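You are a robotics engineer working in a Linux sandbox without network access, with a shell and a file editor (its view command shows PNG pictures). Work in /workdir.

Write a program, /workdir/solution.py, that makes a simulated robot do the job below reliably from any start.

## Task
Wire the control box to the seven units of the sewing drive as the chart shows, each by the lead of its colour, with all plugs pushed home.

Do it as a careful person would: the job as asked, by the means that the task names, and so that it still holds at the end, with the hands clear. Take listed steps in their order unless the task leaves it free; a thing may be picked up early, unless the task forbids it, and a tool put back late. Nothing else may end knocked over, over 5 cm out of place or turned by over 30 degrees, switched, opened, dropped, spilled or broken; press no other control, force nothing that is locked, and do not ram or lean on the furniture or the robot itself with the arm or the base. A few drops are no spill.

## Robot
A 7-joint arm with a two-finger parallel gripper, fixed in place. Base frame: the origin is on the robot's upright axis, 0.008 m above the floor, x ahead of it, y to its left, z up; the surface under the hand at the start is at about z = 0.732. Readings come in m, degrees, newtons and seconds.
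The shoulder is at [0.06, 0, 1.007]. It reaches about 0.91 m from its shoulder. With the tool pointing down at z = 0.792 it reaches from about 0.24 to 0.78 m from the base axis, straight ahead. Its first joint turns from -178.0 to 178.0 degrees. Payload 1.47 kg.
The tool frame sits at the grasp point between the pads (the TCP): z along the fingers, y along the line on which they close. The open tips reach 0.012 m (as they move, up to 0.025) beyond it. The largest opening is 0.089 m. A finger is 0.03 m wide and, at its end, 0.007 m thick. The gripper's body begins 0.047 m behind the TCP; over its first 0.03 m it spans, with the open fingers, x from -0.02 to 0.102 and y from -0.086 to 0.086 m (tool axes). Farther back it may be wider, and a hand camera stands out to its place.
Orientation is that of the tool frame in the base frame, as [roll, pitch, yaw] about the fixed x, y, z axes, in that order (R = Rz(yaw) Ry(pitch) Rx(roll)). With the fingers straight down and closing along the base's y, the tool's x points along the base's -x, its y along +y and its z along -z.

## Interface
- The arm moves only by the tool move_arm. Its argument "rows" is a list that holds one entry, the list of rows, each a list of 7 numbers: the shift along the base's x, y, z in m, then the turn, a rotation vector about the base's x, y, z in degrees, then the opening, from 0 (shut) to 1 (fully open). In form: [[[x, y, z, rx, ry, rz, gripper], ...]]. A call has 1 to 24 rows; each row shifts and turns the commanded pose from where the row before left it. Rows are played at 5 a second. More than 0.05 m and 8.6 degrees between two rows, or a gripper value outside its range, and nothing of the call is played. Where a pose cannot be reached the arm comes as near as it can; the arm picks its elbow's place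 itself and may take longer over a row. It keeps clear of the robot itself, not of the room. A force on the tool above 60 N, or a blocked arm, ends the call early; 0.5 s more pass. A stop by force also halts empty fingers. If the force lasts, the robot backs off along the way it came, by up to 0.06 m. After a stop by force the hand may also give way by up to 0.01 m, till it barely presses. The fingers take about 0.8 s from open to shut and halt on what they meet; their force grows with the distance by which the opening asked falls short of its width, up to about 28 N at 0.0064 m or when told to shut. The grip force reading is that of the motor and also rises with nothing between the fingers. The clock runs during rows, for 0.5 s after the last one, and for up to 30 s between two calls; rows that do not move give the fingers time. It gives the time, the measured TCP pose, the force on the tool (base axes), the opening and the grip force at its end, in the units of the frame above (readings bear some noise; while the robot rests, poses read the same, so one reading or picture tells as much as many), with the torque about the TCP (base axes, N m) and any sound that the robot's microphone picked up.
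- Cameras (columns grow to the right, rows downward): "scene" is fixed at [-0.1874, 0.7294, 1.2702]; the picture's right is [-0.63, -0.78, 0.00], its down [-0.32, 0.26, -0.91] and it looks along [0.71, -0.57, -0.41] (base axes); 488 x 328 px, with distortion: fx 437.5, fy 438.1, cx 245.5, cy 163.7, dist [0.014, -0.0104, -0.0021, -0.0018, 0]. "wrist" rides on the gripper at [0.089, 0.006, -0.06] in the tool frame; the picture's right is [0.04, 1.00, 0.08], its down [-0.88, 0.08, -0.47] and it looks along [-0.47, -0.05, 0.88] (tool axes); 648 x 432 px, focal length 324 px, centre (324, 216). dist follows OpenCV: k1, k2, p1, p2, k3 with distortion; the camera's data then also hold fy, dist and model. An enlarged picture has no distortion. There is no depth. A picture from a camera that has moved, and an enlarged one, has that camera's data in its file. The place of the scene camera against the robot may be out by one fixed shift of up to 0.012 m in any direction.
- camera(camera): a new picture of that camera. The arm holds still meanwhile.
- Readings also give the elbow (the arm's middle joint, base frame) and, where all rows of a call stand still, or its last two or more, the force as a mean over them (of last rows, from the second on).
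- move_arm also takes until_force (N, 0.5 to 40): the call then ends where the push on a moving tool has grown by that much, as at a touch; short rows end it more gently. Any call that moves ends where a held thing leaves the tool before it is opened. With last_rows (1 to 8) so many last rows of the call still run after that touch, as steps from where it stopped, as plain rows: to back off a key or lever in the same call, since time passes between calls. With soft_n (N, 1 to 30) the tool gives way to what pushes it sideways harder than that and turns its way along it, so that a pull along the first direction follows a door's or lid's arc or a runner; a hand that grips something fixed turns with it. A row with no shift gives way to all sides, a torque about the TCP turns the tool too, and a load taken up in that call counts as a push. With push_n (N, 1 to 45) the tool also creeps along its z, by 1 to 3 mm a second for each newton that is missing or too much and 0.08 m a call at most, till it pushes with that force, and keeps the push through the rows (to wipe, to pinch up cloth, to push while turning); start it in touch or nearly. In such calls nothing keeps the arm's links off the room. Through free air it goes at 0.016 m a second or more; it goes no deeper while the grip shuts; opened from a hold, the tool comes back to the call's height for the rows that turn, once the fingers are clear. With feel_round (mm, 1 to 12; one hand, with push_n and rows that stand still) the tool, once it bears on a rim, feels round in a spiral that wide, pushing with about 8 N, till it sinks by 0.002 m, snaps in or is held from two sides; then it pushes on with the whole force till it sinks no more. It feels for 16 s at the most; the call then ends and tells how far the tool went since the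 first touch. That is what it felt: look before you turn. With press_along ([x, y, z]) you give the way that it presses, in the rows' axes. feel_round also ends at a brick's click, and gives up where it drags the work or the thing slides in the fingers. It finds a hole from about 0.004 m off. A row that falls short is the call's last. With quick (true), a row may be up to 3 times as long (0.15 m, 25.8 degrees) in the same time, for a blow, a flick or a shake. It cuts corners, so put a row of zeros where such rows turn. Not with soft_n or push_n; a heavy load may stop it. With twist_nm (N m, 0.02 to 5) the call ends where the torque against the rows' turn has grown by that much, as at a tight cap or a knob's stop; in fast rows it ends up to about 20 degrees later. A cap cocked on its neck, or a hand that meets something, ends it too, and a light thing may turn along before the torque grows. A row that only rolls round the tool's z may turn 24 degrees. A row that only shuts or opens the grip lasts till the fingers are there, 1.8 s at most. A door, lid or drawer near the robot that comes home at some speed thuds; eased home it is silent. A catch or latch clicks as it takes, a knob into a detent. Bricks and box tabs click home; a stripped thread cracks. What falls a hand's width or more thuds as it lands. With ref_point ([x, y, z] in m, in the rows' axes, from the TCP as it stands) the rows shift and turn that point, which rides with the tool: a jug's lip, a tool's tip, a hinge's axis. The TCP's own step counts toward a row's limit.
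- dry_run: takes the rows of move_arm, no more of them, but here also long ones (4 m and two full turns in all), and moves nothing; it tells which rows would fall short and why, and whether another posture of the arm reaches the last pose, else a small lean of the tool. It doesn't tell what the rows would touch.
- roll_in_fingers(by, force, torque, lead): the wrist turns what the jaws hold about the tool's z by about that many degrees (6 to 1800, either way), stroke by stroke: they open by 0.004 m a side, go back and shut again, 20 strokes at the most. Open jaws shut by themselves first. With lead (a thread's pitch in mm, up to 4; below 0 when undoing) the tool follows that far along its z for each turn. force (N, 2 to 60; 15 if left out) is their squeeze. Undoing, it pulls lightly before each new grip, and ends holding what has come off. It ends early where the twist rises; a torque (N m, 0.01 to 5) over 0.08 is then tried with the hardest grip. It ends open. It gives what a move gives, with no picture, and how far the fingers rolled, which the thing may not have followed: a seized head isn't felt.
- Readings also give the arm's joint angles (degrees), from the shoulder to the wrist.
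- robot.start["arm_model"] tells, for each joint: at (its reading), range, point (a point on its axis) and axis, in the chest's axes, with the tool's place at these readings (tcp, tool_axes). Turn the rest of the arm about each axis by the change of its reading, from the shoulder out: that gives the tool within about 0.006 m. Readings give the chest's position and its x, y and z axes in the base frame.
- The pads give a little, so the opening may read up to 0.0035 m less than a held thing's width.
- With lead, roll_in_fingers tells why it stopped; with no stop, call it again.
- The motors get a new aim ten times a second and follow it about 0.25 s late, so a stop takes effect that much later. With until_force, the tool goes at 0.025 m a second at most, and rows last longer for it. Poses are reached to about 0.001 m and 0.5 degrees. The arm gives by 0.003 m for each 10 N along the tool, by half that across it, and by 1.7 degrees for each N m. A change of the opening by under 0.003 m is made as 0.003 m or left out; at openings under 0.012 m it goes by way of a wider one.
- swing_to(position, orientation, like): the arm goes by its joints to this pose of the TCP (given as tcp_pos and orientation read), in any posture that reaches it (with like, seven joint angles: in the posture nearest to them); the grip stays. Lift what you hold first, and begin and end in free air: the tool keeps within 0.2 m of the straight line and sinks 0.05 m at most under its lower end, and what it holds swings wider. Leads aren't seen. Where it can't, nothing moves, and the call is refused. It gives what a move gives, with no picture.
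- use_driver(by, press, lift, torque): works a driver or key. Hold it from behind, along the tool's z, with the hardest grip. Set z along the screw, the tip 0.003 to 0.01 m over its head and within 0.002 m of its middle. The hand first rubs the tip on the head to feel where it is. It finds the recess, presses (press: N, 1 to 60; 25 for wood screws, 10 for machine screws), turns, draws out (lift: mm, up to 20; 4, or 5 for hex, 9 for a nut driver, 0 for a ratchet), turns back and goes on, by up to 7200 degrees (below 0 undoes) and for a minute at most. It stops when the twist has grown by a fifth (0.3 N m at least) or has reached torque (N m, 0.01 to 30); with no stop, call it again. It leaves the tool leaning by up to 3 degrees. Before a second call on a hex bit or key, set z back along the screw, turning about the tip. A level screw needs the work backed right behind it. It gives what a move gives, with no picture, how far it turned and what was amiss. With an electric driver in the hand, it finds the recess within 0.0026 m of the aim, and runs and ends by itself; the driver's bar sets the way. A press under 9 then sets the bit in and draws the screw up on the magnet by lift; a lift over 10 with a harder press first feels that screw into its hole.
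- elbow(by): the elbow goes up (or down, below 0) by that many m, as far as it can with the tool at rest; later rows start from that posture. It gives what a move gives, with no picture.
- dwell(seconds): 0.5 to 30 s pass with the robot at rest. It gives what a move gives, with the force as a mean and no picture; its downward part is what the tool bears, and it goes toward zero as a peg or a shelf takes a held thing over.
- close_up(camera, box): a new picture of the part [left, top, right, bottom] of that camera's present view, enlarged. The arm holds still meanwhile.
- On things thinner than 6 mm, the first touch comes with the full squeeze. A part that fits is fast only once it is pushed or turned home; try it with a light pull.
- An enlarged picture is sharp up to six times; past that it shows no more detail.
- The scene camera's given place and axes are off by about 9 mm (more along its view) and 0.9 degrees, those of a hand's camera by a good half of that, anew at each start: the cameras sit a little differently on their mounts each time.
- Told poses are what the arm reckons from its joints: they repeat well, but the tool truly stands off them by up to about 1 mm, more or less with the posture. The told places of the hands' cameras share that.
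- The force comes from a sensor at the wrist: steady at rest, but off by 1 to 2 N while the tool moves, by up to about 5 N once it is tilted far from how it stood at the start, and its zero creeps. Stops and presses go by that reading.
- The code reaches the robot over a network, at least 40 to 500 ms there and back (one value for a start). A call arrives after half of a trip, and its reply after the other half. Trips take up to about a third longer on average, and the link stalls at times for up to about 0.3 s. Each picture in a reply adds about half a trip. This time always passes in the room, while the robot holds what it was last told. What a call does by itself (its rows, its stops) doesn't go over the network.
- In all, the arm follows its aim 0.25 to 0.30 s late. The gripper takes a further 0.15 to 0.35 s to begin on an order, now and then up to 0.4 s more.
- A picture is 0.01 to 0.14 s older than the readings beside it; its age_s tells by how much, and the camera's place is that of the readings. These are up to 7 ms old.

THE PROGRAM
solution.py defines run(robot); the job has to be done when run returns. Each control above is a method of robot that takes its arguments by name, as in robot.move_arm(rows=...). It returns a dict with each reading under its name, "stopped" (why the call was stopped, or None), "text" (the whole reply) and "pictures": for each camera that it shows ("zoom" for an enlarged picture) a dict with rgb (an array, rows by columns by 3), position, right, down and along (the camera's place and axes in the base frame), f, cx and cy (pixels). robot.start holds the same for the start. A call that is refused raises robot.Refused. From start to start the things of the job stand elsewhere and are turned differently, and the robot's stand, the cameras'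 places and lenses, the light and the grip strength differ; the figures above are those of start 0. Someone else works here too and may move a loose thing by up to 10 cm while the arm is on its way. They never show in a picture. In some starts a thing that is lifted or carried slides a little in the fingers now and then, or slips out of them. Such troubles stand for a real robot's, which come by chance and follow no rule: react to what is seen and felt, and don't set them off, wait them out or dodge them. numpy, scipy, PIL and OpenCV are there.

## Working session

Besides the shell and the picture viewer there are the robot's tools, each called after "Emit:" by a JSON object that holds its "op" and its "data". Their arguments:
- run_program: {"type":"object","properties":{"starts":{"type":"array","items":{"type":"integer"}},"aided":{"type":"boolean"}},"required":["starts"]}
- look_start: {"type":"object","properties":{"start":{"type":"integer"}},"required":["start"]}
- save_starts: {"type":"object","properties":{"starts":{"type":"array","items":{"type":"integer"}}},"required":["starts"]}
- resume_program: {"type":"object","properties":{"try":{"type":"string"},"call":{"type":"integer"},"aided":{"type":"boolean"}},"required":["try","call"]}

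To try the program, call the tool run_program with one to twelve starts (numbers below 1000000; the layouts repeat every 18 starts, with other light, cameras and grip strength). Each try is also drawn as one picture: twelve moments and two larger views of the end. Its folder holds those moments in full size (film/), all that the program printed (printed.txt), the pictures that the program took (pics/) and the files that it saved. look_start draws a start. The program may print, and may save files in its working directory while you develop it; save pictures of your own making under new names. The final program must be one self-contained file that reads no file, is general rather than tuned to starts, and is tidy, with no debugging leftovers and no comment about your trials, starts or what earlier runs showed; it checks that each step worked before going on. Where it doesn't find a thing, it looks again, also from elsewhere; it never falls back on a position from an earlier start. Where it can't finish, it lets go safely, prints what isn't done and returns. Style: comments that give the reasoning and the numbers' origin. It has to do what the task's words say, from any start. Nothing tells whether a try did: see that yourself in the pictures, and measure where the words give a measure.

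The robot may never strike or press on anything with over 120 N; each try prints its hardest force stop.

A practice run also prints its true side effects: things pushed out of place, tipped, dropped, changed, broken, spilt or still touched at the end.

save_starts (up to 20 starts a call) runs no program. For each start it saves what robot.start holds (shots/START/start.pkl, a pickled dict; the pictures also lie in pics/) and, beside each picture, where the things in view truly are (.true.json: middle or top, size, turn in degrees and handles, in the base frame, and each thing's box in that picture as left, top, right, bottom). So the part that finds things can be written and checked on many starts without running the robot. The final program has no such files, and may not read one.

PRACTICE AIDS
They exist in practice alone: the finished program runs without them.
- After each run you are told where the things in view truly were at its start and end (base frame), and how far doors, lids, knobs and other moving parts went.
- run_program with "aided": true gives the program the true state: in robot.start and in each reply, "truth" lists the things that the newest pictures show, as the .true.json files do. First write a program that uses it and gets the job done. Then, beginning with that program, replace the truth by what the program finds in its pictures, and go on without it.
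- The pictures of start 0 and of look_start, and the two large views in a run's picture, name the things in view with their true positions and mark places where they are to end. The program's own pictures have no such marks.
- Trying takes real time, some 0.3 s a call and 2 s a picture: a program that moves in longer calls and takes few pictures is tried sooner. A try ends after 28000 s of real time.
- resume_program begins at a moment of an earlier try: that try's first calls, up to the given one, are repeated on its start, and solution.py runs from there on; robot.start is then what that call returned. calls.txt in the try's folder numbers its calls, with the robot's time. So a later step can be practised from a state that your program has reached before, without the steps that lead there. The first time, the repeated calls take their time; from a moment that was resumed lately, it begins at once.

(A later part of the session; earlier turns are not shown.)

```bash
cd /workdir && cat src/a_head.py src/b_arm.py src/z_dev.py src/f_grasp.py
```

```text
import cv2
import numpy as np
from scipy import ndimage
from scipy.optimize import least_squares, linear_sum_assignment
from scipy.sparse.csgraph import dijkstra
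from scipy.spatial.transform import Rotation

UP = np.array([0.0, 0.0, 1.0])
UPRIGHT = np.zeros(3)


def unit(v):
    return np.asarray(v, float) / np.linalg.norm(v)


def heading(degrees):
    """The level unit vector with this bearing from the base's x, or one for each of many."""
    angle = np.radians(degrees)
    return np.stack([np.cos(angle), np.sin(angle), 0 * angle], -1)


def bearing(v):
    return np.degrees(np.arctan2(v[..., 1], v[..., 0]))


def wrap(degrees):
    return (degrees + 180.0) % 360.0 - 180.0


def turn(axis, degrees):
    return Rotation.from_rotvec(np.asarray(axis, float) * degrees, degrees=True).as_matrix()


def hand_axes(side, lean=UPRIGHT):
    """Tool axes with the camera's side (tool x) at this bearing and the fingers down, but for a lean.

    The lean is a rotation vector in degrees, in axes that are turned to that bearing.
    """
    return turn(UP, side) @ turn(lean, 1.0) @ np.diag([1.0, -1.0, -1.0])


def leaning(pitch, roll=0.0):
    """The lean that points the fingers toward the camera's side by `pitch`, then to the left of that by `roll`."""
    return Rotation.from_euler("yx", [-pitch, roll], degrees=True).as_rotvec(degrees=True)


def disc(radius):
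    size = 2 * int(round(radius)) + 1
    return cv2.getStructuringElement(cv2.MORPH_ELLIPSE, (size, size))


class View:
    """A picture with its pinhole camera. Pixel centres lie at half numbers."""

    def __init__(self, picture, fix=None):
        self.rgb = picture["rgb"]
        self.f, self.centre = picture["f"], np.array([picture["cx"], picture["cy"]])
        self.size = np.array(self.rgb.shape[1::-1])
        self.told_place = np.array(picture["position"], float)
        told = np.stack([picture[k] for k in ("right", "down", "along")], 1)
        self.told_axes = Rotation.from_matrix(told).as_matrix()
        self.correct(np.zeros(6) if fix is None else fix)

    def correct(self, fix):
        """Apply the mount's error: a shift and a rotation vector in the camera's own axes."""
        self.place = self.told_place + self.told_axes @ fix[:3]
        self.axes = self.told_axes @ Rotation.from_rotvec(fix[3:]).as_matrix()
        return self

    def pixel(self, points):
        local = (np.asarray(points) - self.place) @ self.axes
        return self.centre + self.f * local[..., :2] / np.maximum(local[..., 2:], 1e-3)

    def shows(self, points, margin=0):
        px = self.pixel(points)
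        return np.all((px >= margin) & (px <= self.size - margin), axis=-1)

    def ray(self, pixels):
        flat = (np.asarray(pixels, float) - self.centre) / self.f
        rays = np.concatenate([flat, np.ones_like(flat[..., :1])], -1) @ self.axes.T
        return rays / np.linalg.norm(rays, axis=-1, keepdims=True)

    def on_plane(self, pixels, point, normal=UP):
        rays = self.ray(pixels)
        return self.place + rays * (((point - self.place) @ normal) / (rays @ normal))[..., None]

    def sample(self, points, image=None):
        """The picture (or an image of its size) at a two-dimensional array of points."""
        px = (self.pixel(points) - 0.5).astype(np.float32)
        image = self.rgb if image is None else image
        return cv2.remap(image, px[..., 0], px[..., 1], cv2.INTER_LINEAR, borderMode=cv2.BORDER_REPLICATE)

FULL_OPENING = 0.0888


class Caught(Exception):
    """A move through what should be free air met something. Its arguments are the pose at which it began."""


class Arm:
    """Moves the tool to absolute poses and takes pictures with the hand's camera.

    A pose is a place, the bearing of the camera's side of the hand, and a lean (see hand_axes).
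    The wrist's last joint reads about the place's bearing less that side, so keeping the two
    within half a turn of each other keeps the joint in its range.
    """

    def __init__(self, robot):
        self.robot, self.reading = robot, robot.start
        self.aim, self.aim_axes = self.place, self.axes
        self.rests, self.tare, self.heard = 3, np.zeros(3), ""
        self.opening, self.engaged = FULL_OPENING, False
        self.side = bearing(self.axes[:, 0]) % 360.0 - (360.0 if self.reading["joint angles"][6] > 0 else 0.0)
        self.lean = UPRIGHT
        self.fix = np.zeros(6)
        self.first_view = View(robot.start["pictures"]["wrist"])
        self.told_mount = self.axes.T @ (self.first_view.told_place - self.place), self.axes.T @ self.first_view.told_axes
        model = robot.start["arm_model"]
        _, shoulder, _, elbow, wrist = np.array(model["point"][:5])
        self.shoulder = shoulder + robot.start["chest position"]
        self.span = np.linalg.norm(elbow - shoulder) + np.linalg.norm(wrist - elbow)
        hand = np.array(model["tool_axes"]) @ (model["tcp"] - wrist)
        self.hand_aside, self.hand_length = np.hypot(*hand[:2]), hand[2]

    @property
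    def place(self):
        return np.array(self.reading["tcp_pos"], float)

    @property
    def axes(self):
        return Rotation.from_euler("xyz", self.reading["orientation"], degrees=True).as_matrix()

    @property
    def force(self):
        return np.array(self.reading.get("mean force", self.reading["contact_force"]), float) - self.tare

    @property
    def width(self):
        return self.reading["grip_width"]

    @property
    def mount(self):
        """The camera's place and axes in the tool frame."""
        place, axes = self.told_mount
        return place + axes @ self.fix[:3], axes @ Rotation.from_rotvec(self.fix[3:]).as_matrix()

    def spare_reach(self, place, axes):
        """How far the arm is from fully stretched at this pose. The wrist's crank can point at the shoulder."""
        x, y, z = axes.T @ (place - self.shoulder)
        return self.span - np.hypot(np.hypot(x, y) - self.hand_aside, z - self.hand_length)

    def within_reach(self, place, axes, spare=0.005):
        """The place, drawn toward the base as far as need be."""
        while self.spare_reach(place, axes) < spare:
            place = place - heading(bearing(place)) * 0.005
        return place

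    def play(self, rows, **options):
        grip = min(1.0, self.opening / FULL_OPENING)
        self.reading = self.robot.move_arm(rows=[[[*map(float, row), grip] for row in rows]], **options)
        self.heard += str(self.reading.get("heard") or "")
        trace("mv", self.reading, options)  # DEV
        return self.reading

    def move(self, place, side=None, lean=None, opening=None, step=0.04, **options):
        """Go there in a straight line. Returns whether it got there without being stopped."""
        place = np.array(place, float)
        side = self.side if side is None else bearing(place) + wrap(side - bearing(place))
        lean = self.lean if lean is None else np.array(lean, float)
        self.opening = self.opening if opening is None else opening
        swing = abs(side - self.side) + np.linalg.norm(lean - self.lean)
        count = int(max(1, np.ceil(np.linalg.norm(place - self.aim) / step), np.ceil(swing / 7.0)))
        poses = np.linspace([*self.aim, self.side, *self.lean], [*place, side, *lean], count + 1)[1:]
        before, force, free = (self.aim, self.side, self.lean), self.force, not (options or self.engaged)
        for first in range(0, count, 22):
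            part = poses[first:first + 22]
            start, rows = np.array([*self.aim, self.side, *self.lean]), []
            for pose in part:
                swing = Rotation.from_matrix(hand_axes(pose[3], pose[4:]) @ self.aim_axes.T).as_rotvec(degrees=True)
                swing *= 8.5 / max(8.5, np.linalg.norm(swing))   # the most that a row may turn
                rows.append([*(pose[:3] - self.aim), *swing])
                self.aim, self.aim_axes, self.side, self.lean = pose[:3], turn(swing, 1.0) @ self.aim_axes, pose[3], pose[4:]
            self.play(rows + [[0] * 6], **options)
            short = self.reading["stopped"] or any("out of reach" in key for key in self.reading)
            if short:
                self.note_stop(start, part[-1])
            # Tilting the hand changes the force reading by 5 N at most.
            if free and (min(np.linalg.norm(self.force - force), np.linalg.norm(self.force)) > 6 or "force" in str(short)):
                raise Caught(*before)
            if short:
                return False
        if np.linalg.norm(self.force) < 2.0 and not self.engaged:
            # At rest in free air the tool stands at its aim but for a scatter of half a millimetre.
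            self.rests = min(self.rests + 1, 5) if np.linalg.norm(self.place - self.aim) < 0.003 else 1
            self.aim = self.aim + (self.place - self.aim) / self.rests
            error = Rotation.from_matrix(self.axes @ self.aim_axes.T).as_rotvec()
            self.aim_axes = Rotation.from_rotvec(error / self.rests).as_matrix() @ self.aim_axes
        return True

    def note_stop(self, start, end):
        """After a stop the robot's aim lies on the line of the rows, as far along as the tool got."""
        line = end - start
        share = np.clip((self.place - start[:3]) @ line[:3] / max(line[:3] @ line[:3], 1e-9), 0.0, 1.0)
        pose = start + share * line
        self.aim, self.side, self.lean, self.rests = pose[:3], pose[3], pose[4:], 0
        if np.abs(line[3:]).max() > 0.5 or np.linalg.norm(self.aim - self.place) > 0.005:
            self.note_pose()

    def note_pose(self):
        """Take the tool's pose as the aim, after a move that the robot has cut short or steered by itself."""
        self.aim, self.aim_axes, self.rests = self.place, self.axes, 0
        self.side += wrap(bearing((self.axes @ hand_axes(0, self.lean).T)[:, 0]) - self.side)
        self.lean = Rotation.from_matrix(turn(UP, -self.side) @ self.axes @ hand_axes(0)).as_rotvec(degrees=True)

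    def shift(self, by, **options):
        return self.move(self.aim + by, **options)

    def grip(self, opening):
        self.opening = opening
        self.play([[0] * 6] * 2)

    def zero_force(self):
        self.tare = self.tare + self.force

    def ease(self):
        """Give way till the hand bears on nothing. Arm and grip yield about 0.4 mm for each newton."""
        for _ in range(4):
            if np.linalg.norm(self.force) < 2.0:
                break
            self.play([[*(self.force * 0.00033), 0, 0, 0], [0] * 6])
        self.aim, self.rests = self.place, 0

    def relax(self):
        """Bring the elbow back over the shoulder. It wanders sideways in long moves, toward the joints' limits."""
        joints, round_base = self.reading["joint angles"], bearing(self.aim)
        if abs(joints[2]) > 30 or abs(joints[4]) > 60:
            try:
                self.reading = self.robot.swing_to(
                    position=self.aim.tolist(), orientation=Rotation.from_matrix(self.aim_axes).as_euler("xyz", degrees=True).tolist(),
                    like=[round_base, 0, 0, joints[3], 0, 60, round_base - self.side])
                trace("swing", self.reading)  # DEV
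            except self.robot.Refused:
                self.reading = self.robot.elbow(by=0.2)
                trace("elbow", self.reading)  # DEV
            self.play([[0] * 6])

    def travel(self, place, side=None, lean=None, opening=None):
        """A long move through free air, with nothing in the hand."""
        for _ in range(2):
            arrived = self.move(place, side, lean, opening)
            self.relax()
            self.zero_force()
            if arrived:
                break
        return arrived

    def aim_camera(self, target, distance, twist, pitch=None):
        """Look at a point from that distance, with the wrist turned by `twist` from the arm's own plane.

        With a pitch, the hand leans in that plane till the camera looks that far forward of straight down.
        A sideways lean would swing the elbow out, where the told poses are several times less exact.
        """
        offset, axes = self.mount
        sight = axes @ unit((0, -0.1, 1))   # a little over the picture's middle, away from the fingers
        level = hand_axes(twist) @ sight
        tilt = 0.0 if pitch is None else pitch - np.degrees(np.arctan2(level[0], -level[2]))
        place, lean = target, heading(-90 - twist) * tilt
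        for _ in range(4):
            side = bearing(place) + twist
            place = target - hand_axes(side, lean) @ (offset + sight * distance)
        return self.travel(place, side, lean)

    def look(self, target=None, zoom=1.0):
        """A picture, whole or enlarged about a point."""
        if target is None:
            r = self.robot.camera(camera="wrist"); log("truth", [(t["name"][0], t["centre"], t["yaw"]) for t in r.get("truth", []) if t["name"] in ("blue plug", "purple plug")]); return View(r["pictures"]["wrist"], self.fix)  # DEV
            return View(self.robot.camera(camera="wrist")["pictures"]["wrist"], self.fix)
        offset, axes = self.mount
        local = (self.axes @ axes).T @ (target - self.place - self.axes @ offset)
        whole = self.first_view
        size = np.round(whole.size / zoom / (3, 2)) * (3, 2)
        corner = np.clip(np.round(whole.centre + whole.f * local[:2] / local[2] - size / 2), 0, whole.size - size)
        box = [int(x) for x in (*corner, *(corner + size))]
        return View(self.robot.close_up(camera="wrist", box=box)["pictures"]["zoom"], self.fix)


def log(*a):  # DEV
    with open("log.txt", "a") as f:  # DEV
        print(*[np.round(x, 4).tolist() if isinstance(x, np.ndarray) else round(float(x), 4) if isinstance(x, float) else x for x in a], file=f)  # DEV
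def trace(tag, r, options=""):  # DEV
    skip = ('stopped', 'text', 'time', 'tcp_pos', 'orientation', 'contact_force', 'moment', 'grip_width', 'finger_force', 'joint angles', 'elbow', 'chest position', 'chest axes', 'truth', 'pictures', 'arm_model', "joints allow a turn about the tool's z of", 'mean force')  # DEV
    log("   ", tag, r['time'], r['tcp_pos'], r['orientation'], 'F', r['contact_force'], 'M', r['moment'], 'w', r['grip_width'], [round(a) for a in r['joint angles']], options or "", (r['stopped'] or '')[:50], {k: v for k, v in r.items() if k not in skip and not k.startswith('stopped')} or "")  # DEV
def dump(name, x):  # DEV
    import pickle, types  # DEV
    def conv(o):  # DEV
        if isinstance(o, (list, tuple)): return [conv(a) for a in o]  # DEV
        if isinstance(o, dict): return {k: conv(a) for k, a in o.items()}  # DEV
        if hasattr(o, "__dict__"): return {"__c": type(o).__name__, **{k: conv(a) for k, a in o.__dict__.items() if k not in ("arm", "robot")}}  # DEV
        return o  # DEV
    x = conv(x)  # DEV
    pickle.dump(x, open(name + ".pkl", "wb"))  # DEV


TIP = 0.0249      # how far the finger tips reach beyond the TCP at narrow openings
CORNER = np.array([0.015, 0.0, TIP])   # their corner on the camera's side
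LEAST_PITCH = 7   # while plugging in, the camera is over the housing: this lifts it clear of the lamp's neck
CORD = 0.0045     # a cord's thickness
SLACK = 0.42      # how far apart a lead's ends may be taken: its cord is about 0.47 long


def hand_outline(opening):
    """Points on the outside of the fingers, their knuckles and the gripper's body up to the wrist, in the tool frame."""
    half = opening / 2
    # Half the size along x and y, and the height over the tips.
    profile = np.array([(0.015, half + 0.007, 0), (0.015, half + 0.014, 0.012), (0.015, half + 0.014, 0.048), (0.008, 0.046, 0.06),
                        (0.008, 0.06, 0.067), (0.008, 0.06, 0.072), (0.028, 0.042, 0.072), (0.028, 0.042, 0.15), (0.05, 0.05, 0.2), (0.05, 0.05, 0.3)])
    x, y, height = np.concatenate([np.linspace(a, b, 8) for a, b in zip(profile, profile[1:])]).T
    return np.concatenate([np.stack([i * x, j * y, TIP - height], 1) for i in (-1, -0.33, 0.33, 1) for j in (-1, -0.33, 0.33, 1)])


class Grasp:
    """The hand with its fingers down on the bench, on either side of a point on the axis of a plug or a cord."""

    def __init__(self, bench, point, side, width, pitch=0.0, roll=0.0):
        self.bench, self.point, self.side, self.width, self.pitch, self.roll = bench, point, side, width, pitch, roll
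        self.lean = leaning(pitch, roll)
        self.axes = hand_axes(side, self.lean)
        self.way_in = turn(heading(side), roll) @ -UP
        self.opening, self.closing = width + 0.007, 0.0
        self.place = self.place_at(self.opening)

    def place_at(self, opening):
        """Where the TCP is when the lowest corner of the fingers, open that far, meets the bench."""
        rise = 0.015 * abs(self.axes[2, 0]) + (opening / 2 + 0.007) * abs(self.axes[2, 1])
        tips = self.point + self.way_in * (self.bench.origin[2] + rise - self.point[2]) / self.way_in[2]
        return tips - TIP * self.axes[:, 2]

    def possible(self, arm):
        """Whether the arm gets there, with the hand clear of the housings (0.081 high) and of the lamp and the chart behind them."""
        if abs(wrap(self.side - bearing(self.place))) > 168:
            return False
        if min(arm.spare_reach(self.place - self.way_in * lift, self.axes) for lift in (0, 0.04)) < 0.005:
            return False
        left, out, up = self.bench.locate(self.place + hand_outline(self.opening) @ self.axes.T).T
        # A plug in its socket stands out 0.045 with its sleeve.
        if any(np.any((np.abs(left - plugged) < 0.007) & (out < 0.048) & (up < 0.052)) for plugged in self.bench.plugged):
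            return False
        return out[up < 0.083].min() > 0.002 and out[up < 0.2].min() > -0.05 and out.min() > -0.15

    def clutter(self, layout, colour):
        """The square millimetres of leads that the fingers would come down on, or sweep up as they close. Plugs count fourfold."""
        slope = np.radians(max(self.pitch, 1.0))
        heel = -0.015 * np.cos(slope)
        along = np.arange(heel - 0.002 - 0.005 * np.tan(slope), heel + min(0.032, 0.007 / np.tan(slope)), 0.001)
        aside = np.arange(0.0, self.opening / 2 + 0.0085, 0.001)
        aside = np.concatenate([aside, -aside[1:]])
        cells = layout.cells(self.point + along[:, None, None] * heading(self.side) + aside[:, None] * heading(self.side + 90))
        own = (layout.maps[colour][cells] > 0.5) & (np.abs(aside) > self.width / 2 + 0.004)
        other = sum(layer[cells] for name, layer in layout.maps.items() if name != colour) > 0.5
        bodies = sum(layer[cells] for name, layer in layout.bodies.items() if name != colour) > 0
        return int(np.sum(own + np.maximum(other, 4 * bodies) * (np.abs(aside) > self.width / 2)))


def body_grasp(bench, plug, point, side, pitch, roll):
    """A grasp on a plug's body. Told to shut, fingers that slip off would ride over it and wedge it hard against the bench."""
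    grasp = Grasp(bench, point, side, plug.width, pitch, roll)
    grasp.closing = min(plug.width, plug.laid_flat().width) - 0.0025
    return grasp


def plug_grasp(bench, plug, pitch, roll=0.0):
    """The grip for plugging in: the fingers end 5.5 mm behind the plug's shoulder, so that they stay off the face."""
    return body_grasp(bench, plug, plug.shoulder - plug.ahead * (0.0055 + 0.015 * np.cos(np.radians(pitch))), plug.pointing, pitch, roll)


def pitch_for(arm, bench, socket):
    """The least pitch of a grip on the bench with which the arm reaches the socket. None if there is none."""
    plug = Plug(socket.colour, socket.kind, bench.size).at(bench.at(0, 0.2, 0.006), 0.0)
    for pitch in range(LEAST_PITCH, 38, 3):
        grasp = plug_grasp(bench, plug, pitch)
        if Hold.from_bench(plug, grasp, grasp.place).seat(arm, bench, socket, 0.016):
            return pitch
    return None


def attitudes(pitches, most_roll):
    """Pairs of pitch and roll, the most upright first. Roll costs more, as it leaves a shallower grip."""
    return sorted(((pitch, roll) for pitch in pitches for roll in range(-most_roll, most_roll + 1, 4)), key=lambda a: abs(a[0]) + 2 * abs(a[1]))
```

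```bash
cd /workdir && cat src/e_leads.py src/f_hold.py
```

```text
# The plugs as close pictures measure them. The body: length, width and height.
BODIES = {"flat": (0.0255, 0.0142, 0.0115), "jack": (0.028, 0.0114, 0.0114), "barrel": (0.028, 0.0114, 0.0114)}
# The pin: length, width and height, then the width and height of its tip, to which it tapers over the length NOSE.
PINS = {"flat": (0.0126, 0.0114, 0.0072, 0.0103, 0.003), "jack": (0.0131, 0.0033, 0.0033, 0.002, 0.002), "barrel": (0.0087, 0.0052, 0.0052, 0.0031, 0.0031)}
NOSE = 0.0021


class Plug:
    """A plug that lies loose: the middle of its body, and the bearing that its pin points to.

    A twist in the cord can hold a flat plug rolled on to a corner or on to its narrow side.
    """

    def __init__(self, colour, kind, size, roll=0):
        self.colour, self.kind, self.size, self.roll = colour, kind, size, roll
        self.length, self.width, self.height = size * np.abs(turn((1, 0, 0), roll)) @ BODIES[kind]
        self.pin = size * PINS[kind][0]

    def at(self, middle, pointing, score=0.0):
        plug = Plug(self.colour, self.kind, self.size, self.roll)
        plug.middle, plug.pointing, plug.score = middle, pointing, score
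        plug.ahead, plug.across = heading(pointing), heading(pointing + 90)
        plug.shoulder = middle + plug.ahead * 0.014 * self.size
        return plug

    def laid_flat(self):
        return Plug(self.colour, self.kind, self.size).at(self.middle, self.pointing, self.score)


class Palette:
    """What the colours look like in this room."""

    def __init__(self, bench, views):
        self.hues, self.grey = dict(HUES), 0.0
        tints = [self.tint(view, bench)[0] for view in views]
        face = bench.at(np.linspace(-0.1, 0.1, 30)[None], 0, np.array([[0.015], [0.025]]))
        samples = np.concatenate([view.sample(face, np.dstack([t.real, t.imag]))[view.shows(face, 2)] for view, t in zip(views, tints)])
        self.grey = complex(*np.median(samples, 0))
        vivid = np.concatenate([t[(np.abs(t) > 0.55) & self.tint(view, bench)[2]] for view, t in zip(views, tints)])
        hues = np.degrees(np.angle(vivid))
        for _ in range(4):
            nearest = self.nearest(hues)
            for k, (name, hue) in enumerate(self.hues.items()):
                if np.sum(nearest == k) > 50:
                    self.hues[name] = hue + float(np.median(wrap(hues[nearest == k] - hue)))

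    def nearest(self, hues):
        table = np.abs(wrap(np.arange(360.0)[:, None] - list(self.hues.values()))).argmin(1)
        return table[np.round(hues).astype(int) % 360]

    @staticmethod
    def tint(view, bench):
        """Saturation and hue as one complex number, the picture divided by the bench's colour, and where the bench is."""
        pixels = np.stack(np.meshgrid(*(np.arange(n) + 0.5 for n in view.size)), -1)
        left, out, _ = np.moveaxis(bench.locate(view.on_plane(pixels, bench.origin)), -1, 0)
        rgb = cv2.GaussianBlur(view.rgb.astype(np.float32), (0, 0), 0.7) + 1.0
        top = (out > 0) & (out < bench.depth) & (np.abs(left) < 0.6) & (view.ray(pixels)[..., 2] < 0)
        usual = np.percentile(rgb[top].max(1), 70) if top.any() else 255.0
        top &= rgb.max(2) > 0.4 * usual   # the fingers are black
        scaled = rgb / (np.median(rgb[top], 0) if top.any() else usual)
        hue, saturation, value = np.moveaxis(cv2.cvtColor(scaled.astype(np.float32), cv2.COLOR_RGB2HSV), -1, 0)
        return (saturation * np.clip(value / 0.15 - 1.6, 0, 1) * np.exp(1j * np.radians(hue))).astype(np.complex64), scaled, top


class Scene:
    """A picture of the bench, sorted into one map for each lead's colour."""

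    def __init__(self, view, bench, palette):
        self.view, self.bench = view, bench
        self.scale = view.f / np.linalg.norm(view.on_plane(view.size / 2, bench.origin) - view.place)   # pixels a metre
        tint, scaled, self.top = palette.tint(view, bench)
        # Gloss, metal and the grey housings all lie between the bench's colour and grey.
        paler = np.clip((tint * np.conj(palette.grey)).real / max(abs(palette.grey) ** 2, 1e-6), 0, 1) * palette.grey
        vivid = np.clip((np.abs(tint - paler) - 0.13) / 0.22, 0, 1).astype(np.float32)
        nearest = palette.nearest(np.degrees(np.angle(tint)))
        self.maps = {name: vivid * (nearest == k) for k, name in enumerate(palette.hues)}
        self.vivid = vivid
        self.hidden = cv2.dilate(cv2.morphologyEx((scaled.max(2) < 0.36).astype(np.float32), cv2.MORPH_OPEN, disc(0.004 * self.scale)), disc(2))
        # White stands out best in blue. It is judged against the bench close by, which has glare and shadows.
        light = np.log(scaled[..., 2]).astype(np.float32)
        bare = cv2.erode((self.top & (vivid < 0.2)).astype(np.float32), disc(2))
        small, weight = (cv2.resize(image, None, fx=500 / self.scale, fy=500 / self.scale, interpolation=cv2.INTER_AREA) for image in (light * bare, bare))
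        round_about = cv2.GaussianBlur(small, (0, 0), 8) / (cv2.GaussianBlur(weight, (0, 0), 8) + 1e-4)
        ground = cv2.medianBlur(np.clip((small + (1 - weight) * round_about) * 100 + 150, 0, 255).astype(np.uint8), 21)
        ground = cv2.resize(cv2.GaussianBlur(ground.astype(np.float32), (0, 0), 2), tuple(view.size)) / 100 - 1.5
        self.maps["white"] = np.clip((light - ground) / 0.2, -0.6, 2.0) * (1 - vivid) * (1 - self.hidden)

    def fit(self, plug, turns, alongs, asides, gap=0.0008):
        """The plug, turned and shifted by those of the given amounts that lay its outline best on the edges of its colour."""
        colour, kind, middle, length, width, height = plug.colour, plug.kind, plug.middle, plug.length, plug.width, plug.height
        pointings, along, aside = (a.ravel() for a in np.meshgrid(plug.pointing + np.array(turns), alongs, asides, indexing="ij"))
        ahead = heading(pointings)
        across = np.cross(UP, ahead)
        middles = middle + along[:, None] * ahead + aside[:, None] * across
        # Seen aslant, the body covers more of the bench.
        slant = (middle - self.view.place) / (self.view.place - middle)[2]
        half_length = length / 2 + 0.4 * height * np.abs(ahead @ slant)
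        square = kind == "flat" and plug.roll % 90 == 0
        half_width = width / 2 + height / 2 * np.abs(across @ slant) if square else width / 2 * np.hypot(1, across @ slant)
        # Outline points: shares of the half length and width, metres to add to them, the outward normal.
        outline = [(x, y, 0, 0, 0, y) for x in np.linspace(-0.8, 0.8, 6) for y in (-1, 1)]
        outline += [(x, y * 0.75, 0, 0, x, 0) for x in (-1, 1, 1) for y in (-1, 1)]
        outline += [(-1, 0, -back, y * half, 0, y) for back, half in ((0.003, 0.0034), (0.007, 0.0028), (0.012, 0.0023)) for y in (-1, 1)]
        x, y, more_x, more_y, normal_x, normal_y = np.array(outline).T
        x, y = x * half_length[:, None] + more_x, y * half_width[:, None] + more_y
        gap = max(gap, 1.3 / self.scale)
        inner, outer = (self.view.sample(middles[:, None] + (x + way * gap * normal_x)[..., None] * ahead[:, None]
                                         + (y + way * gap * normal_y)[..., None] * across[:, None], self.maps[colour]) for way in (-1, 1))
        steps = 1.25 * (inner - outer) / np.sqrt(0.56 + (inner - outer) ** 2)
        # A cord can match one flank, but not both.
        scores = steps.mean(1) - 0.4 * np.abs(steps[:, 0:12:2].mean(1) - steps[:, 1:12:2].mean(1))
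        if colour == "white":
            scores -= self.view.sample(middles[:, None] + np.linspace(-0.01, 0.01, 5)[:, None] * ahead[:, None], self.vivid).mean(1)
        best = scores.argmax()
        return plug.at(middles[best], float(pointings[best]), float(scores[best]))

    def plugs(self, colour, kind):
        """The plugs of a colour that lie on the bench, the plainest first."""
        # Blurred by 3.5 mm, a body keeps nine tenths of its colour and a cord less than half.
        blurred = cv2.GaussianBlur(np.minimum(self.maps[colour], 1.0), (0, 0), 0.0035 * self.scale)
        if colour == "white":   # in glare it is no lighter than the bench, only lighter than its own shadow
            blurred = 1.2 * blurred - cv2.GaussianBlur(blurred, (0, 0), 0.005 * self.scale) + 0.42 - self.vivid
        peaks = (blurred == cv2.dilate(blurred, np.ones((int(0.008 * self.scale) | 1,) * 2))) & (blurred > 0.5)
        rows, columns = np.nonzero(peaks)
        places = self.view.on_plane(np.stack([columns, rows], 1) + 0.5, self.bench.at(0, 0, 0.006))
        left, out, _ = self.bench.locate(places).T
        usable = np.flatnonzero((out > 0) & (out < self.bench.depth + 0.012) & (np.abs(left) < 0.62))
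        found, tried = [], []
        for k in usable[np.argsort(-blurred[rows, columns][usable])]:
            if len(tried) < 40 and all(np.linalg.norm(places[k] - other) > 0.008 for other in tried):
                tried.append(places[k])
                for roll in (0, 20, 90) if kind == "flat" else (0,):
                    plug = Plug(colour, kind, self.bench.size, roll).at(places[k], 0.0)
                    plug = self.fit(plug, np.arange(0, 360, 10), np.linspace(-0.009, 0.009, 7), np.linspace(-0.002, 0.002, 5), 0.0016)
                    if plug.score > 0.25:
                        steps = np.linspace(-1, 1, 5)
                        plug = self.fit(plug, np.concatenate([6 * steps, 180 + 6 * steps]), np.linspace(-0.007, 0.007, 15), 0.001 * steps, 0.001)
                        found.append(self.fit(plug, 2 * steps, 0.0007 * steps, 0.0004 * steps))
        kept = []
        for plug in sorted(found, key=lambda plug: -plug.score):
            spine = plug.middle + np.linspace(-0.022, 0.018, 12)[None, :, None] * plug.ahead
            whole = self.view.shows(spine, 0.006 * self.scale).all() and self.view.sample(spine, self.hidden).max() < 0.5
            if whole and all(np.linalg.norm(plug.middle - other.middle) > 0.016 for other in kept):
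                kept.append(plug)
        return kept


class Layout:
    """Where the leads lie: a map of the bench for each colour, at a millimetre a pixel."""

    HALF = 0.65

    def __init__(self, bench):
        self.bench = bench
        self.grid = bench.at(np.arange(-self.HALF, self.HALF, 0.001)[None], np.arange(0.0, bench.depth + 0.01, 0.001)[:, None], 0.003)
        self.maps = {colour: np.zeros(self.grid.shape[:2], np.float32) for colour in (*HUES, "white")}
        self.detail, self.bodies = np.zeros(self.grid.shape[:2]), {}

    def add(self, scene, newer=False):
        view = scene.view
        detail = view.shows(self.grid, 3) * (view.sample(self.grid, scene.hidden) < 0.5) / np.linalg.norm(self.grid - view.place, axis=2)
        better = detail > (0 if newer else self.detail)
        self.detail[better] = detail[better]
        for colour, layer in self.maps.items():
            seen = view.sample(self.grid, scene.maps[colour].astype(np.float32))
            if colour == "white":   # a white cord has darker bench on both sides, a patch of glare has not
                seen = 1.5 * cv2.morphologyEx(cv2.GaussianBlur(seen, (0, 0), 0.8), cv2.MORPH_TOPHAT, disc(8)) - 0.45
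                seen -= cv2.dilate(view.sample(self.grid, scene.vivid), disc(2))
            seen[int(self.bench.depth * 1000) - 2:] = 0   # the floor
            layer[better] = np.clip(seen, 0, 1)[better]
            # The thick parts are plugs. Their pins have no colour, so each is lengthened by a pin at both ends.
            self.bodies[colour] = cv2.morphologyEx((layer > 0.5).astype(np.uint8), cv2.MORPH_OPEN, disc(4))
            for contour in cv2.findContours(self.bodies[colour], cv2.RETR_EXTERNAL, cv2.CHAIN_APPROX_SIMPLE)[0]:
                centre, sides, angle = cv2.minAreaRect(contour)
                if max(sides) > 18:
                    corners = cv2.boxPoints((centre, [side + 22 if side == max(sides) else side / 2 for side in sides], angle))
                    cv2.fillConvexPoly(self.bodies[colour], corners.round().astype(np.int32), 1)

    def cells(self, points):
        left, out, _ = np.moveaxis(self.bench.locate(points), -1, 0)
        return (np.clip(np.round(out * 1000), 0, self.grid.shape[0] - 1).astype(int),
                np.clip(np.round((left + self.HALF) * 1000), 0, self.grid.shape[1] - 1).astype(int))

    def taken(self, but=None):
        """Where anything lies, but for the lead of one colour."""
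        return (sum(layer for colour, layer in self.maps.items() if colour != but) > 0.5).astype(np.uint8)

    def room(self, but=None):
        """The distance from each place to the nearest lead."""
        return cv2.distanceTransform(1 - cv2.morphologyEx(self.taken(but), cv2.MORPH_OPEN, np.ones((2, 2))), cv2.DIST_L2, 3) * 0.001

    def far_end(self, colour, start):
        """Where a lead is last seen, going along it from near `start`, and its bearing there. None if it is not seen."""
        seen = cv2.morphologyEx((self.maps[colour] > 0.5).astype(np.uint8), cv2.MORPH_OPEN, np.ones((2, 2)))
        _, pieces = cv2.connectedComponents(seen)
        points = self.grid[::2, ::2][((seen > 0) & (np.bincount(pieces.ravel())[pieces] > 60))[::2, ::2]]
        if len(points) < 40:
            return None
        # Jumps of up to 7 cm bridge other leads that lie along it, but cost more than keeping to the cord.
        gaps = np.linalg.norm(points[:, None] - points, axis=2)
        ways = dijkstra(gaps ** 1.2 * (gaps < 0.07), indices=np.linalg.norm(points - start, axis=1).argmin())
        end = points[np.where(np.isfinite(ways), ways, 0).argmax()]
        return end, bearing(end - points[np.linalg.norm(points - end, axis=1) < 0.03].mean(0))

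    def follow(self, plug, starts=(180,)):
        """Points 5 mm apart along a plug's cord, each with its bearing toward the plug and whether it is seen.

        Many paths grow side by side. They gain on the cord, lose on the bare bench and in bends, and pass free under other leads.
        """
        own, other = (cv2.GaussianBlur(layer.astype(np.float32), (0, 0), 1.2) for layer in (self.maps[plug.colour], self.taken(plug.colour)))
        gain = np.maximum(1.5 * own, 0.5 * np.maximum(other, self.detail == 0)) - 0.5
        gain[0] = -0.1   # this row stands for all that is behind the faces
        paths = (plug.middle - plug.ahead * (plug.length / 2 + 0.008)) * np.ones((len(starts), 1, 1))
        ways, totals, turns = plug.pointing + np.array(starts), np.zeros(len(starts)), np.arange(-32, 33, 8)
        best_total, best = 0.0, paths[0]
        for _ in range(80):
            parents = np.repeat(np.arange(len(ways)), len(turns))
            ways = (ways[:, None] + turns).ravel()
            ends = paths[parents, -1] + 0.005 * heading(ways)
            totals = (totals[:, None] - 0.6 * (turns / 32) ** 2).ravel() + gain[self.cells(ends)]
            order = np.argsort(-totals)
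            _, distinct = np.unique(np.round(np.column_stack([ends[:, :2] / 0.003, ways / 16]))[order], axis=0, return_index=True)
            kept = order[np.sort(distinct)[:200]]
            paths, ways, totals = np.concatenate([paths[parents[kept]], ends[kept, None]], 1), ways[kept], totals[kept]
            if totals[0] > best_total:
                best_total, best = totals[0], paths[0]
        if len(best) < 8 and len(starts) == 1:   # the cord may be folded back beside the plug
            return self.follow(plug, (80, -80))
        return [(best[k], bearing(best[max(k - 2, 0)] - best[k + 2]), own[self.cells(best[k])] > 0.4) for k in range(1, len(best) - 2)]


class Hold:
    """How a plug sits between the fingers: its shoulder in the tool frame, and the hand's lean when the plug is level."""

    def __init__(self, plug, shoulder, pitch, roll=0.0):
        self.plug, self.shoulder, self.pitch, self.roll = plug, shoulder, pitch, roll

    @classmethod
    def from_bench(cls, plug, grasp, place, width=0.0):
        """After a grasp that has left the TCP at this place and the fingers this far open. They push the plug into their middle."""
        on_corner = plug.kind == "flat" and (width > plug.width + 0.001 or grasp.roll != 0)   # that lifts its axis by 2 mm
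        shoulder = np.array([*plug.shoulder[:2], grasp.bench.origin[2] + plug.height / 2 + 0.002 * on_corner]) - place
        closing = grasp.axes[:, 1]
        return cls(plug, grasp.axes.T @ (shoulder - plug.across * (shoulder @ closing) / (plug.across @ closing)), grasp.pitch)

    @classmethod
    def by_corner(cls, plug, behind, below, pitch, roll):
        """With the front corner of the finger tips that far behind the shoulder and below the plug's axis."""
        return cls(plug, CORNER + turn((0, -1, 0), pitch) @ (behind, 0, -below), pitch, roll)

    @property
    def ahead(self):
        return turn((0, -1, 0), self.pitch)[:, 0]

    @property
    def overhang(self):
        """How far the shoulder is ahead of the fingers."""
        return (self.shoulder - CORNER) @ self.ahead

    def rolls_at(self, bench, socket):
        """The hand's rolls at which the plug goes in: any for a round plug, but a flat pin jams if it is over 4 degrees off."""
        if self.plug.kind != "flat":
            return socket.outward * np.arange(0.0, 31.0, 5.0)
        # Past 30 degrees a finger would meet a plug in the next port, past 38 a knuckle one in the next unit, past 44 the camera the housing.
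        beside = np.sign(self.roll) * (bench.locate(socket.place)[0] - np.array(bench.plugged))
        most = (30, 38, 44)[np.searchsorted((0.05, 0.12), beside[beside > 0.01].min(initial=1.0))]
        return [self.roll + off for off in (0, -1.5, 1.5, -3, 3) if abs(self.roll + off) <= most]

    def seat(self, arm, bench, socket, spare=0.012):
        """The hand's place and roll with the plug home, or None if that is out of reach."""
        for roll in self.rolls_at(bench, socket):
            axes = hand_axes(bench.facing, leaning(self.pitch, roll))
            if arm.spare_reach(socket.place - axes @ self.shoulder, axes) > spare:
                return socket.place - axes @ self.shoulder, roll
        return None

    def front_edges(self):
        """The edges of the pin and the shoulder that the camera sees, as short strokes: along, aside, up."""
        length, width, height, tip_width, tip_height = self.plug.size * np.array(PINS[self.plug.kind])

        def arc(along, diameter, reach, count):
            angles = np.radians(np.linspace(-reach, reach, count))
            return np.stack([along + 0 * angles, diameter / 2 * np.sin(angles), diameter / 2 * np.cos(angles)], 1)

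        if self.plug.kind == "flat":
            top, creases = height / 2, ((0, height), (length - NOSE, height), (length, tip_height), (length, -tip_height))
            lines = [np.linspace((along, -0.4 * tip_width, up / 2), (along, 0.4 * tip_width, up / 2), 8) for along, up in creases]
        else:
            top, lines = 0.0, [arc(0, self.plug.width, 145, 24), arc(0, width, 80, 8), arc(length, tip_width, 180, 15)]
        lines += [np.linspace((0.002, aside, top), (length - NOSE, aside, top), 6) for aside in (-width / 2, width / 2)]
        return np.concatenate([np.stack([line[:-1], line[1:]], 1) for line in lines])

    def measure(self, view, place, axes, width):
        """Fit those edges to a picture, as the plug may have lain aslant or slid. Returns whether they fit.

        A flat plug may also be rolled, as far as the width between the fingers allows.
        """
        flat, by_corners = self.plug.kind == "flat", width > self.plug.width + 0.001
        picture = cv2.GaussianBlur(np.log(view.rgb + np.float32(30)), (0, 0), 0.8)
        shoulder, across, edges = place + axes @ self.shoulder, axes[:, 1], self.front_edges()
        ray = unit(shoulder - view.place)
        slides = np.stack([np.cross(across, ray), across, ray])

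        def scores(poses):
            pitch = np.radians(poses[:, 3:4])
            ahead = np.cos(pitch) * axes[:, 0] + np.sin(pitch) * axes[:, 2]
            frames = turn((1, 0, 0), -poses[:, 4:]) @ np.stack([ahead, across + 0 * ahead, np.cross(across, ahead)], 1)
            points = (shoulder + poses[:, :3] @ slides)[:, None, None] + edges @ frames[:, None]
            strokes = view.pixel(points) - 0.5
            normals = (strokes[:, :, 1] - strokes[:, :, 0])[..., ::-1] * (1, -1)
            normals *= 1.5 / np.linalg.norm(normals, axis=-1, keepdims=True)
            one, other = (cv2.remap(picture, (strokes.mean(2) + way * normals).astype(np.float32), None, cv2.INTER_LINEAR) for way in (-1, 1))
            contrast = np.linalg.norm(one - other, axis=-1)
            # The lower rim of an end face that is seen edge on would count the upper one twice. Small tilts are likelier than large.
            facing = np.einsum("pek,pk->pe", view.place - points[:, :, 0], ahead) / np.linalg.norm(view.place - shoulder)
            contrast[(edges[:, :, 2].max(1) < -1e-4) & (facing < 0.09)] = 0.1
            merit = (contrast / (contrast + 0.15)).mean(1) - 0.002 * np.maximum(0, np.abs(poses[:, 3] - self.pitch) - 4)
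            span = np.abs(frames[:, 1:] @ across) @ (self.plug.width, self.plug.height)
            return merit - 100 * flat * np.maximum(0, np.abs(span - width) - 0.0004)   # the opening reads to 0.4 mm

        def best_near(pose, steps, counts):
            poses = pose + np.stack(np.meshgrid(*(np.arange(-n, n + 1) * step for step, n in zip(steps, counts))), -1).reshape(-1, 5)
            return poses[scores(poses).argmax()]

        fits = []
        for farther, roll in [(0, roll) for roll in range(-75, 76, 10)] if by_corners else ((-0.002, 0), (0.001, 0)):
            pose = best_near(np.array([0, 0, farther, self.pitch, roll]), (2e-4, 2.5e-4, 0, 2, 0), (30, 3, 0, 13, 0))
            for size in (1, 1, 0.5):
                pose = best_near(pose, size * np.array([8e-5, 8e-5, 1e-3, 1, 1.5]), (2, 2, 2, 3, 2 * (self.plug.kind == "flat")))
            fits.append(pose)
        merits = scores(np.array(fits))
        pose = fits[merits.argmax()]
        log("held", self.plug.colour, pose[:3] * 1e3, pose[3] - self.pitch, float(merits.max()), pose[4])  # DEV
        # The distance is too uncertain to use. Of all the slides that look alike, one along the plug is likeliest.
        self.dev = (shoulder + pose[:3] @ slides, merits, fits)  # DEV
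        self.shoulder = self.shoulder + self.ahead * pose[0] / (axes @ self.ahead @ slides[0])
        self.pitch, self.roll = pose[3], pose[4] * (abs(pose[4]) > 3.5)   # less is the fit's own scatter
        return merits.max() > 0.5   # edges that are all in place give 0.55 to 0.8
```

```bash
cd /workdir && ./lg 044_start78 220 | grep -v "^seated\|^profile\|^held\|^plug in" | head -120; cat ov.py
```

```text
chart ['blue', 'green', 'yellow', 'red', 'white', 'orange', 'purple'] [0, 2, 1, 4, 5, 3, 6] [0.89, 0.91, 0.93, 0.95, 0.9, 0.92, 0.91]
bench felt 0.0004
===== 61.2 the unit for port 2 green
close green [([0.2661, 0.0381, 0.006], 64, 0.92, 0)]
plan 7 False (7, -12, 0) 0
take 7 -12 0.0 height 0.0001 width 0.0106 wanted 0.0111
REAR PUSH
regrip 0.0084 [0.28, 0.04, 0.29]
RESULT the unit for port 2 green True
===== 166.9 port 2 green
close green [([-0.2114, 0.0778, 0.006], -115, 0.94, 0)]
plan 7 False (7, 0, 15) 0
take 7 0 0.0 height 0.0006 width 0.0106 wanted 0.0111
RESULT port 2 green True
===== 242.6 the unit for port 1 blue
close blue [([0.3062, 0.0742, 0.006], 75, 1.0, 0)]
plan 7 False (7, 0, 0) 0
take 7 0 0.0 height 0.0005 width 0.0141 wanted 0.0138
RESULT the unit for port 1 blue True
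===== 312.6 port 1 blue
close blue [([-0.0701, 0.1448, 0.006], -91, 1.0, 0)]
plan 7 False (7, 0, 141) 0
spread 0.0024
spread 0.0033
take 7 0 0.0 height 0.0041 width 0 wanted 0.0138
close blue [([-0.0688, 0.145, 0.006], -92, 1.0, 0)]
by body 68.0 18 0.02 [-0.0592, 0.0949, 0.006] 20.0 0.0258
take 0 0 0.0045 height 0.0048 width 0.0141 wanted 0.0138
close blue [([-0.0586, 0.0949, 0.006], -71, 1.0, 0)]
plan 7 False (7, 0, 34) 0
take 7 0 0.0 height 0.0005 width 0.0141 wanted 0.0138
RESULT port 1 blue True
===== 435.2 the unit for port 4 red
close red [([-0.225, 0.1056, 0.006], -61, 0.95, 0)]
plan 7 False (7, 0, 4) 0
take 7 0 0.0 height 0.0005 width 0.0106 wanted 0.0111
RESULT the unit for port 4 red True
===== 499.2 the unit for port 6 orange
close orange [([-0.1376, 0.111, 0.006], -81, 0.98, 0)]
plan 7 False (7, 0, 0) 0
take 7 0 0.0 height 0.0004 width 0.0106 wanted 0.0111
RESULT the unit for port 6 orange True
===== 567.9 port 6 orange
close orange [([0.2589, 0.1404, 0.006], 92, 0.96, 0)]
plan 7 False (7, 0, 124) 0
take 7 0 0.0 height 0.0016 width 0.0106 wanted 0.0111
REAR PUSH
regrip 0.0084 [4.69, 3.61, 0.11]
RESULT port 6 orange True
===== 672.0 the unit for port 5 white
close white [([-0.3296, 0.1128, 0.006], -40, 0.97, 0)]
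plan 7 False (7, 0, 0) 0
take 7 0 0.0 height 0.0006 width 0.011 wanted 0.0111
RESULT the unit for port 5 white True
===== 741.7 port 4 red
close red [([0.1413, 0.2194, 0.006], 74, 0.87, 0)]
plan 7 False (7, 0, 121) 5
take 7 0 0.0 height 0.0009 width 0.011 wanted 0.0111
REAR PUSH
regrip 0.0084 [0.07, 0.0, 0.28]
RESULT port 4 red True
===== 845.0 port 5 white
close white [([0.0518, 0.2773, 0.006], 105, 0.97, 0)]
plan 7 False (7, 0, 0) 0
take 7 0 0.0 height 0.0005 width 0.011 wanted 0.0111
RESULT port 5 white True
===== 916.0 port 3 yellow
close yellow [([-0.1183, 0.1958, 0.006], -86, 0.98, 0)]
by cord [-0.0721, 0.2019, 0.0022] [-0.1088, 0.0881, 0.0] [-0.147, 0.2581, 0.006] 60.0 0.026 0.0028
take 0 0 0.0 height 0.0006 width 0.0034 wanted 0.0075
close yellow [([-0.2004, 0.2479, 0.006], -13, 1.0, 0)]
plan 7 False (7, 0, 139) 16
spread 0.0039
take 7 0 0.0 height 0.0105 width 0 wanted 0.0111
close yellow [([-0.2229, 0.2607, 0.006], -32, 0.97, 0)]
by cord [-0.226, 0.2623, 0.0022] [0.0796, 0.0084, 0.0] [-0.1848, 0.2691, 0.006] 60.0 0.026 0.0296
take 0 0 0.0 height 0.0109 width 0 wanted 0.0075
close yellow [([-0.2233, 0.26, 0.006], -33, 0.98, 0)]
plan 7 False (7, 0, 0) 0
take 7 0 0.0 height 0.0005 width 0.0106 wanted 0.0111
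RESULT port 3 yellow True
===== 1072.3 the unit for port 3 yellow
close yellow [([0.2239, 0.2426, 0.006], 46, 0.97, 0)]
plan 7 False (7, 0, 0) 0
take 7 0 0.0 height 0.0005 width 0.011 wanted 0.0111
RESULT the unit for port 3 yellow True
exec(open('dev.py').read())
r=sys.argv[1];ims=[]
for t in sys.argv[2:]:
    f=min(glob.glob(f'runs/{r}/stock*.pkl'),key=lambda f:abs(int(f[-10:-4])-float(t)))
    views,bench,pal,S=undump(f)
    L,O=np.meshgrid(np.arange(.6,-.6,-.0016),np.arange(-.04,.42,.0016))
    P=bench.at(L,O,0*L+.003);im=np.zeros(L.shape+(3,),np.uint8);best=np.full(L.shape,9.)
    for v in views:
        s=v.sample(P);d=np.linalg.norm((P-v.place)[...,:2],axis=-1)+2*(s.max(-1)<60)+9*~v.shows(P,1)
        im[d<best]=s[d<best];best=np.minimum(best,d)
    cv2.putText(im,f[-10:-4],(5,15),0,.5,(255,255,255));ims.append(im)
grid(ims,2)
```

```bash
cd /workdir && python3 ov.py 044_start78 61 916 1072 1150
```

```text
(no output)
```

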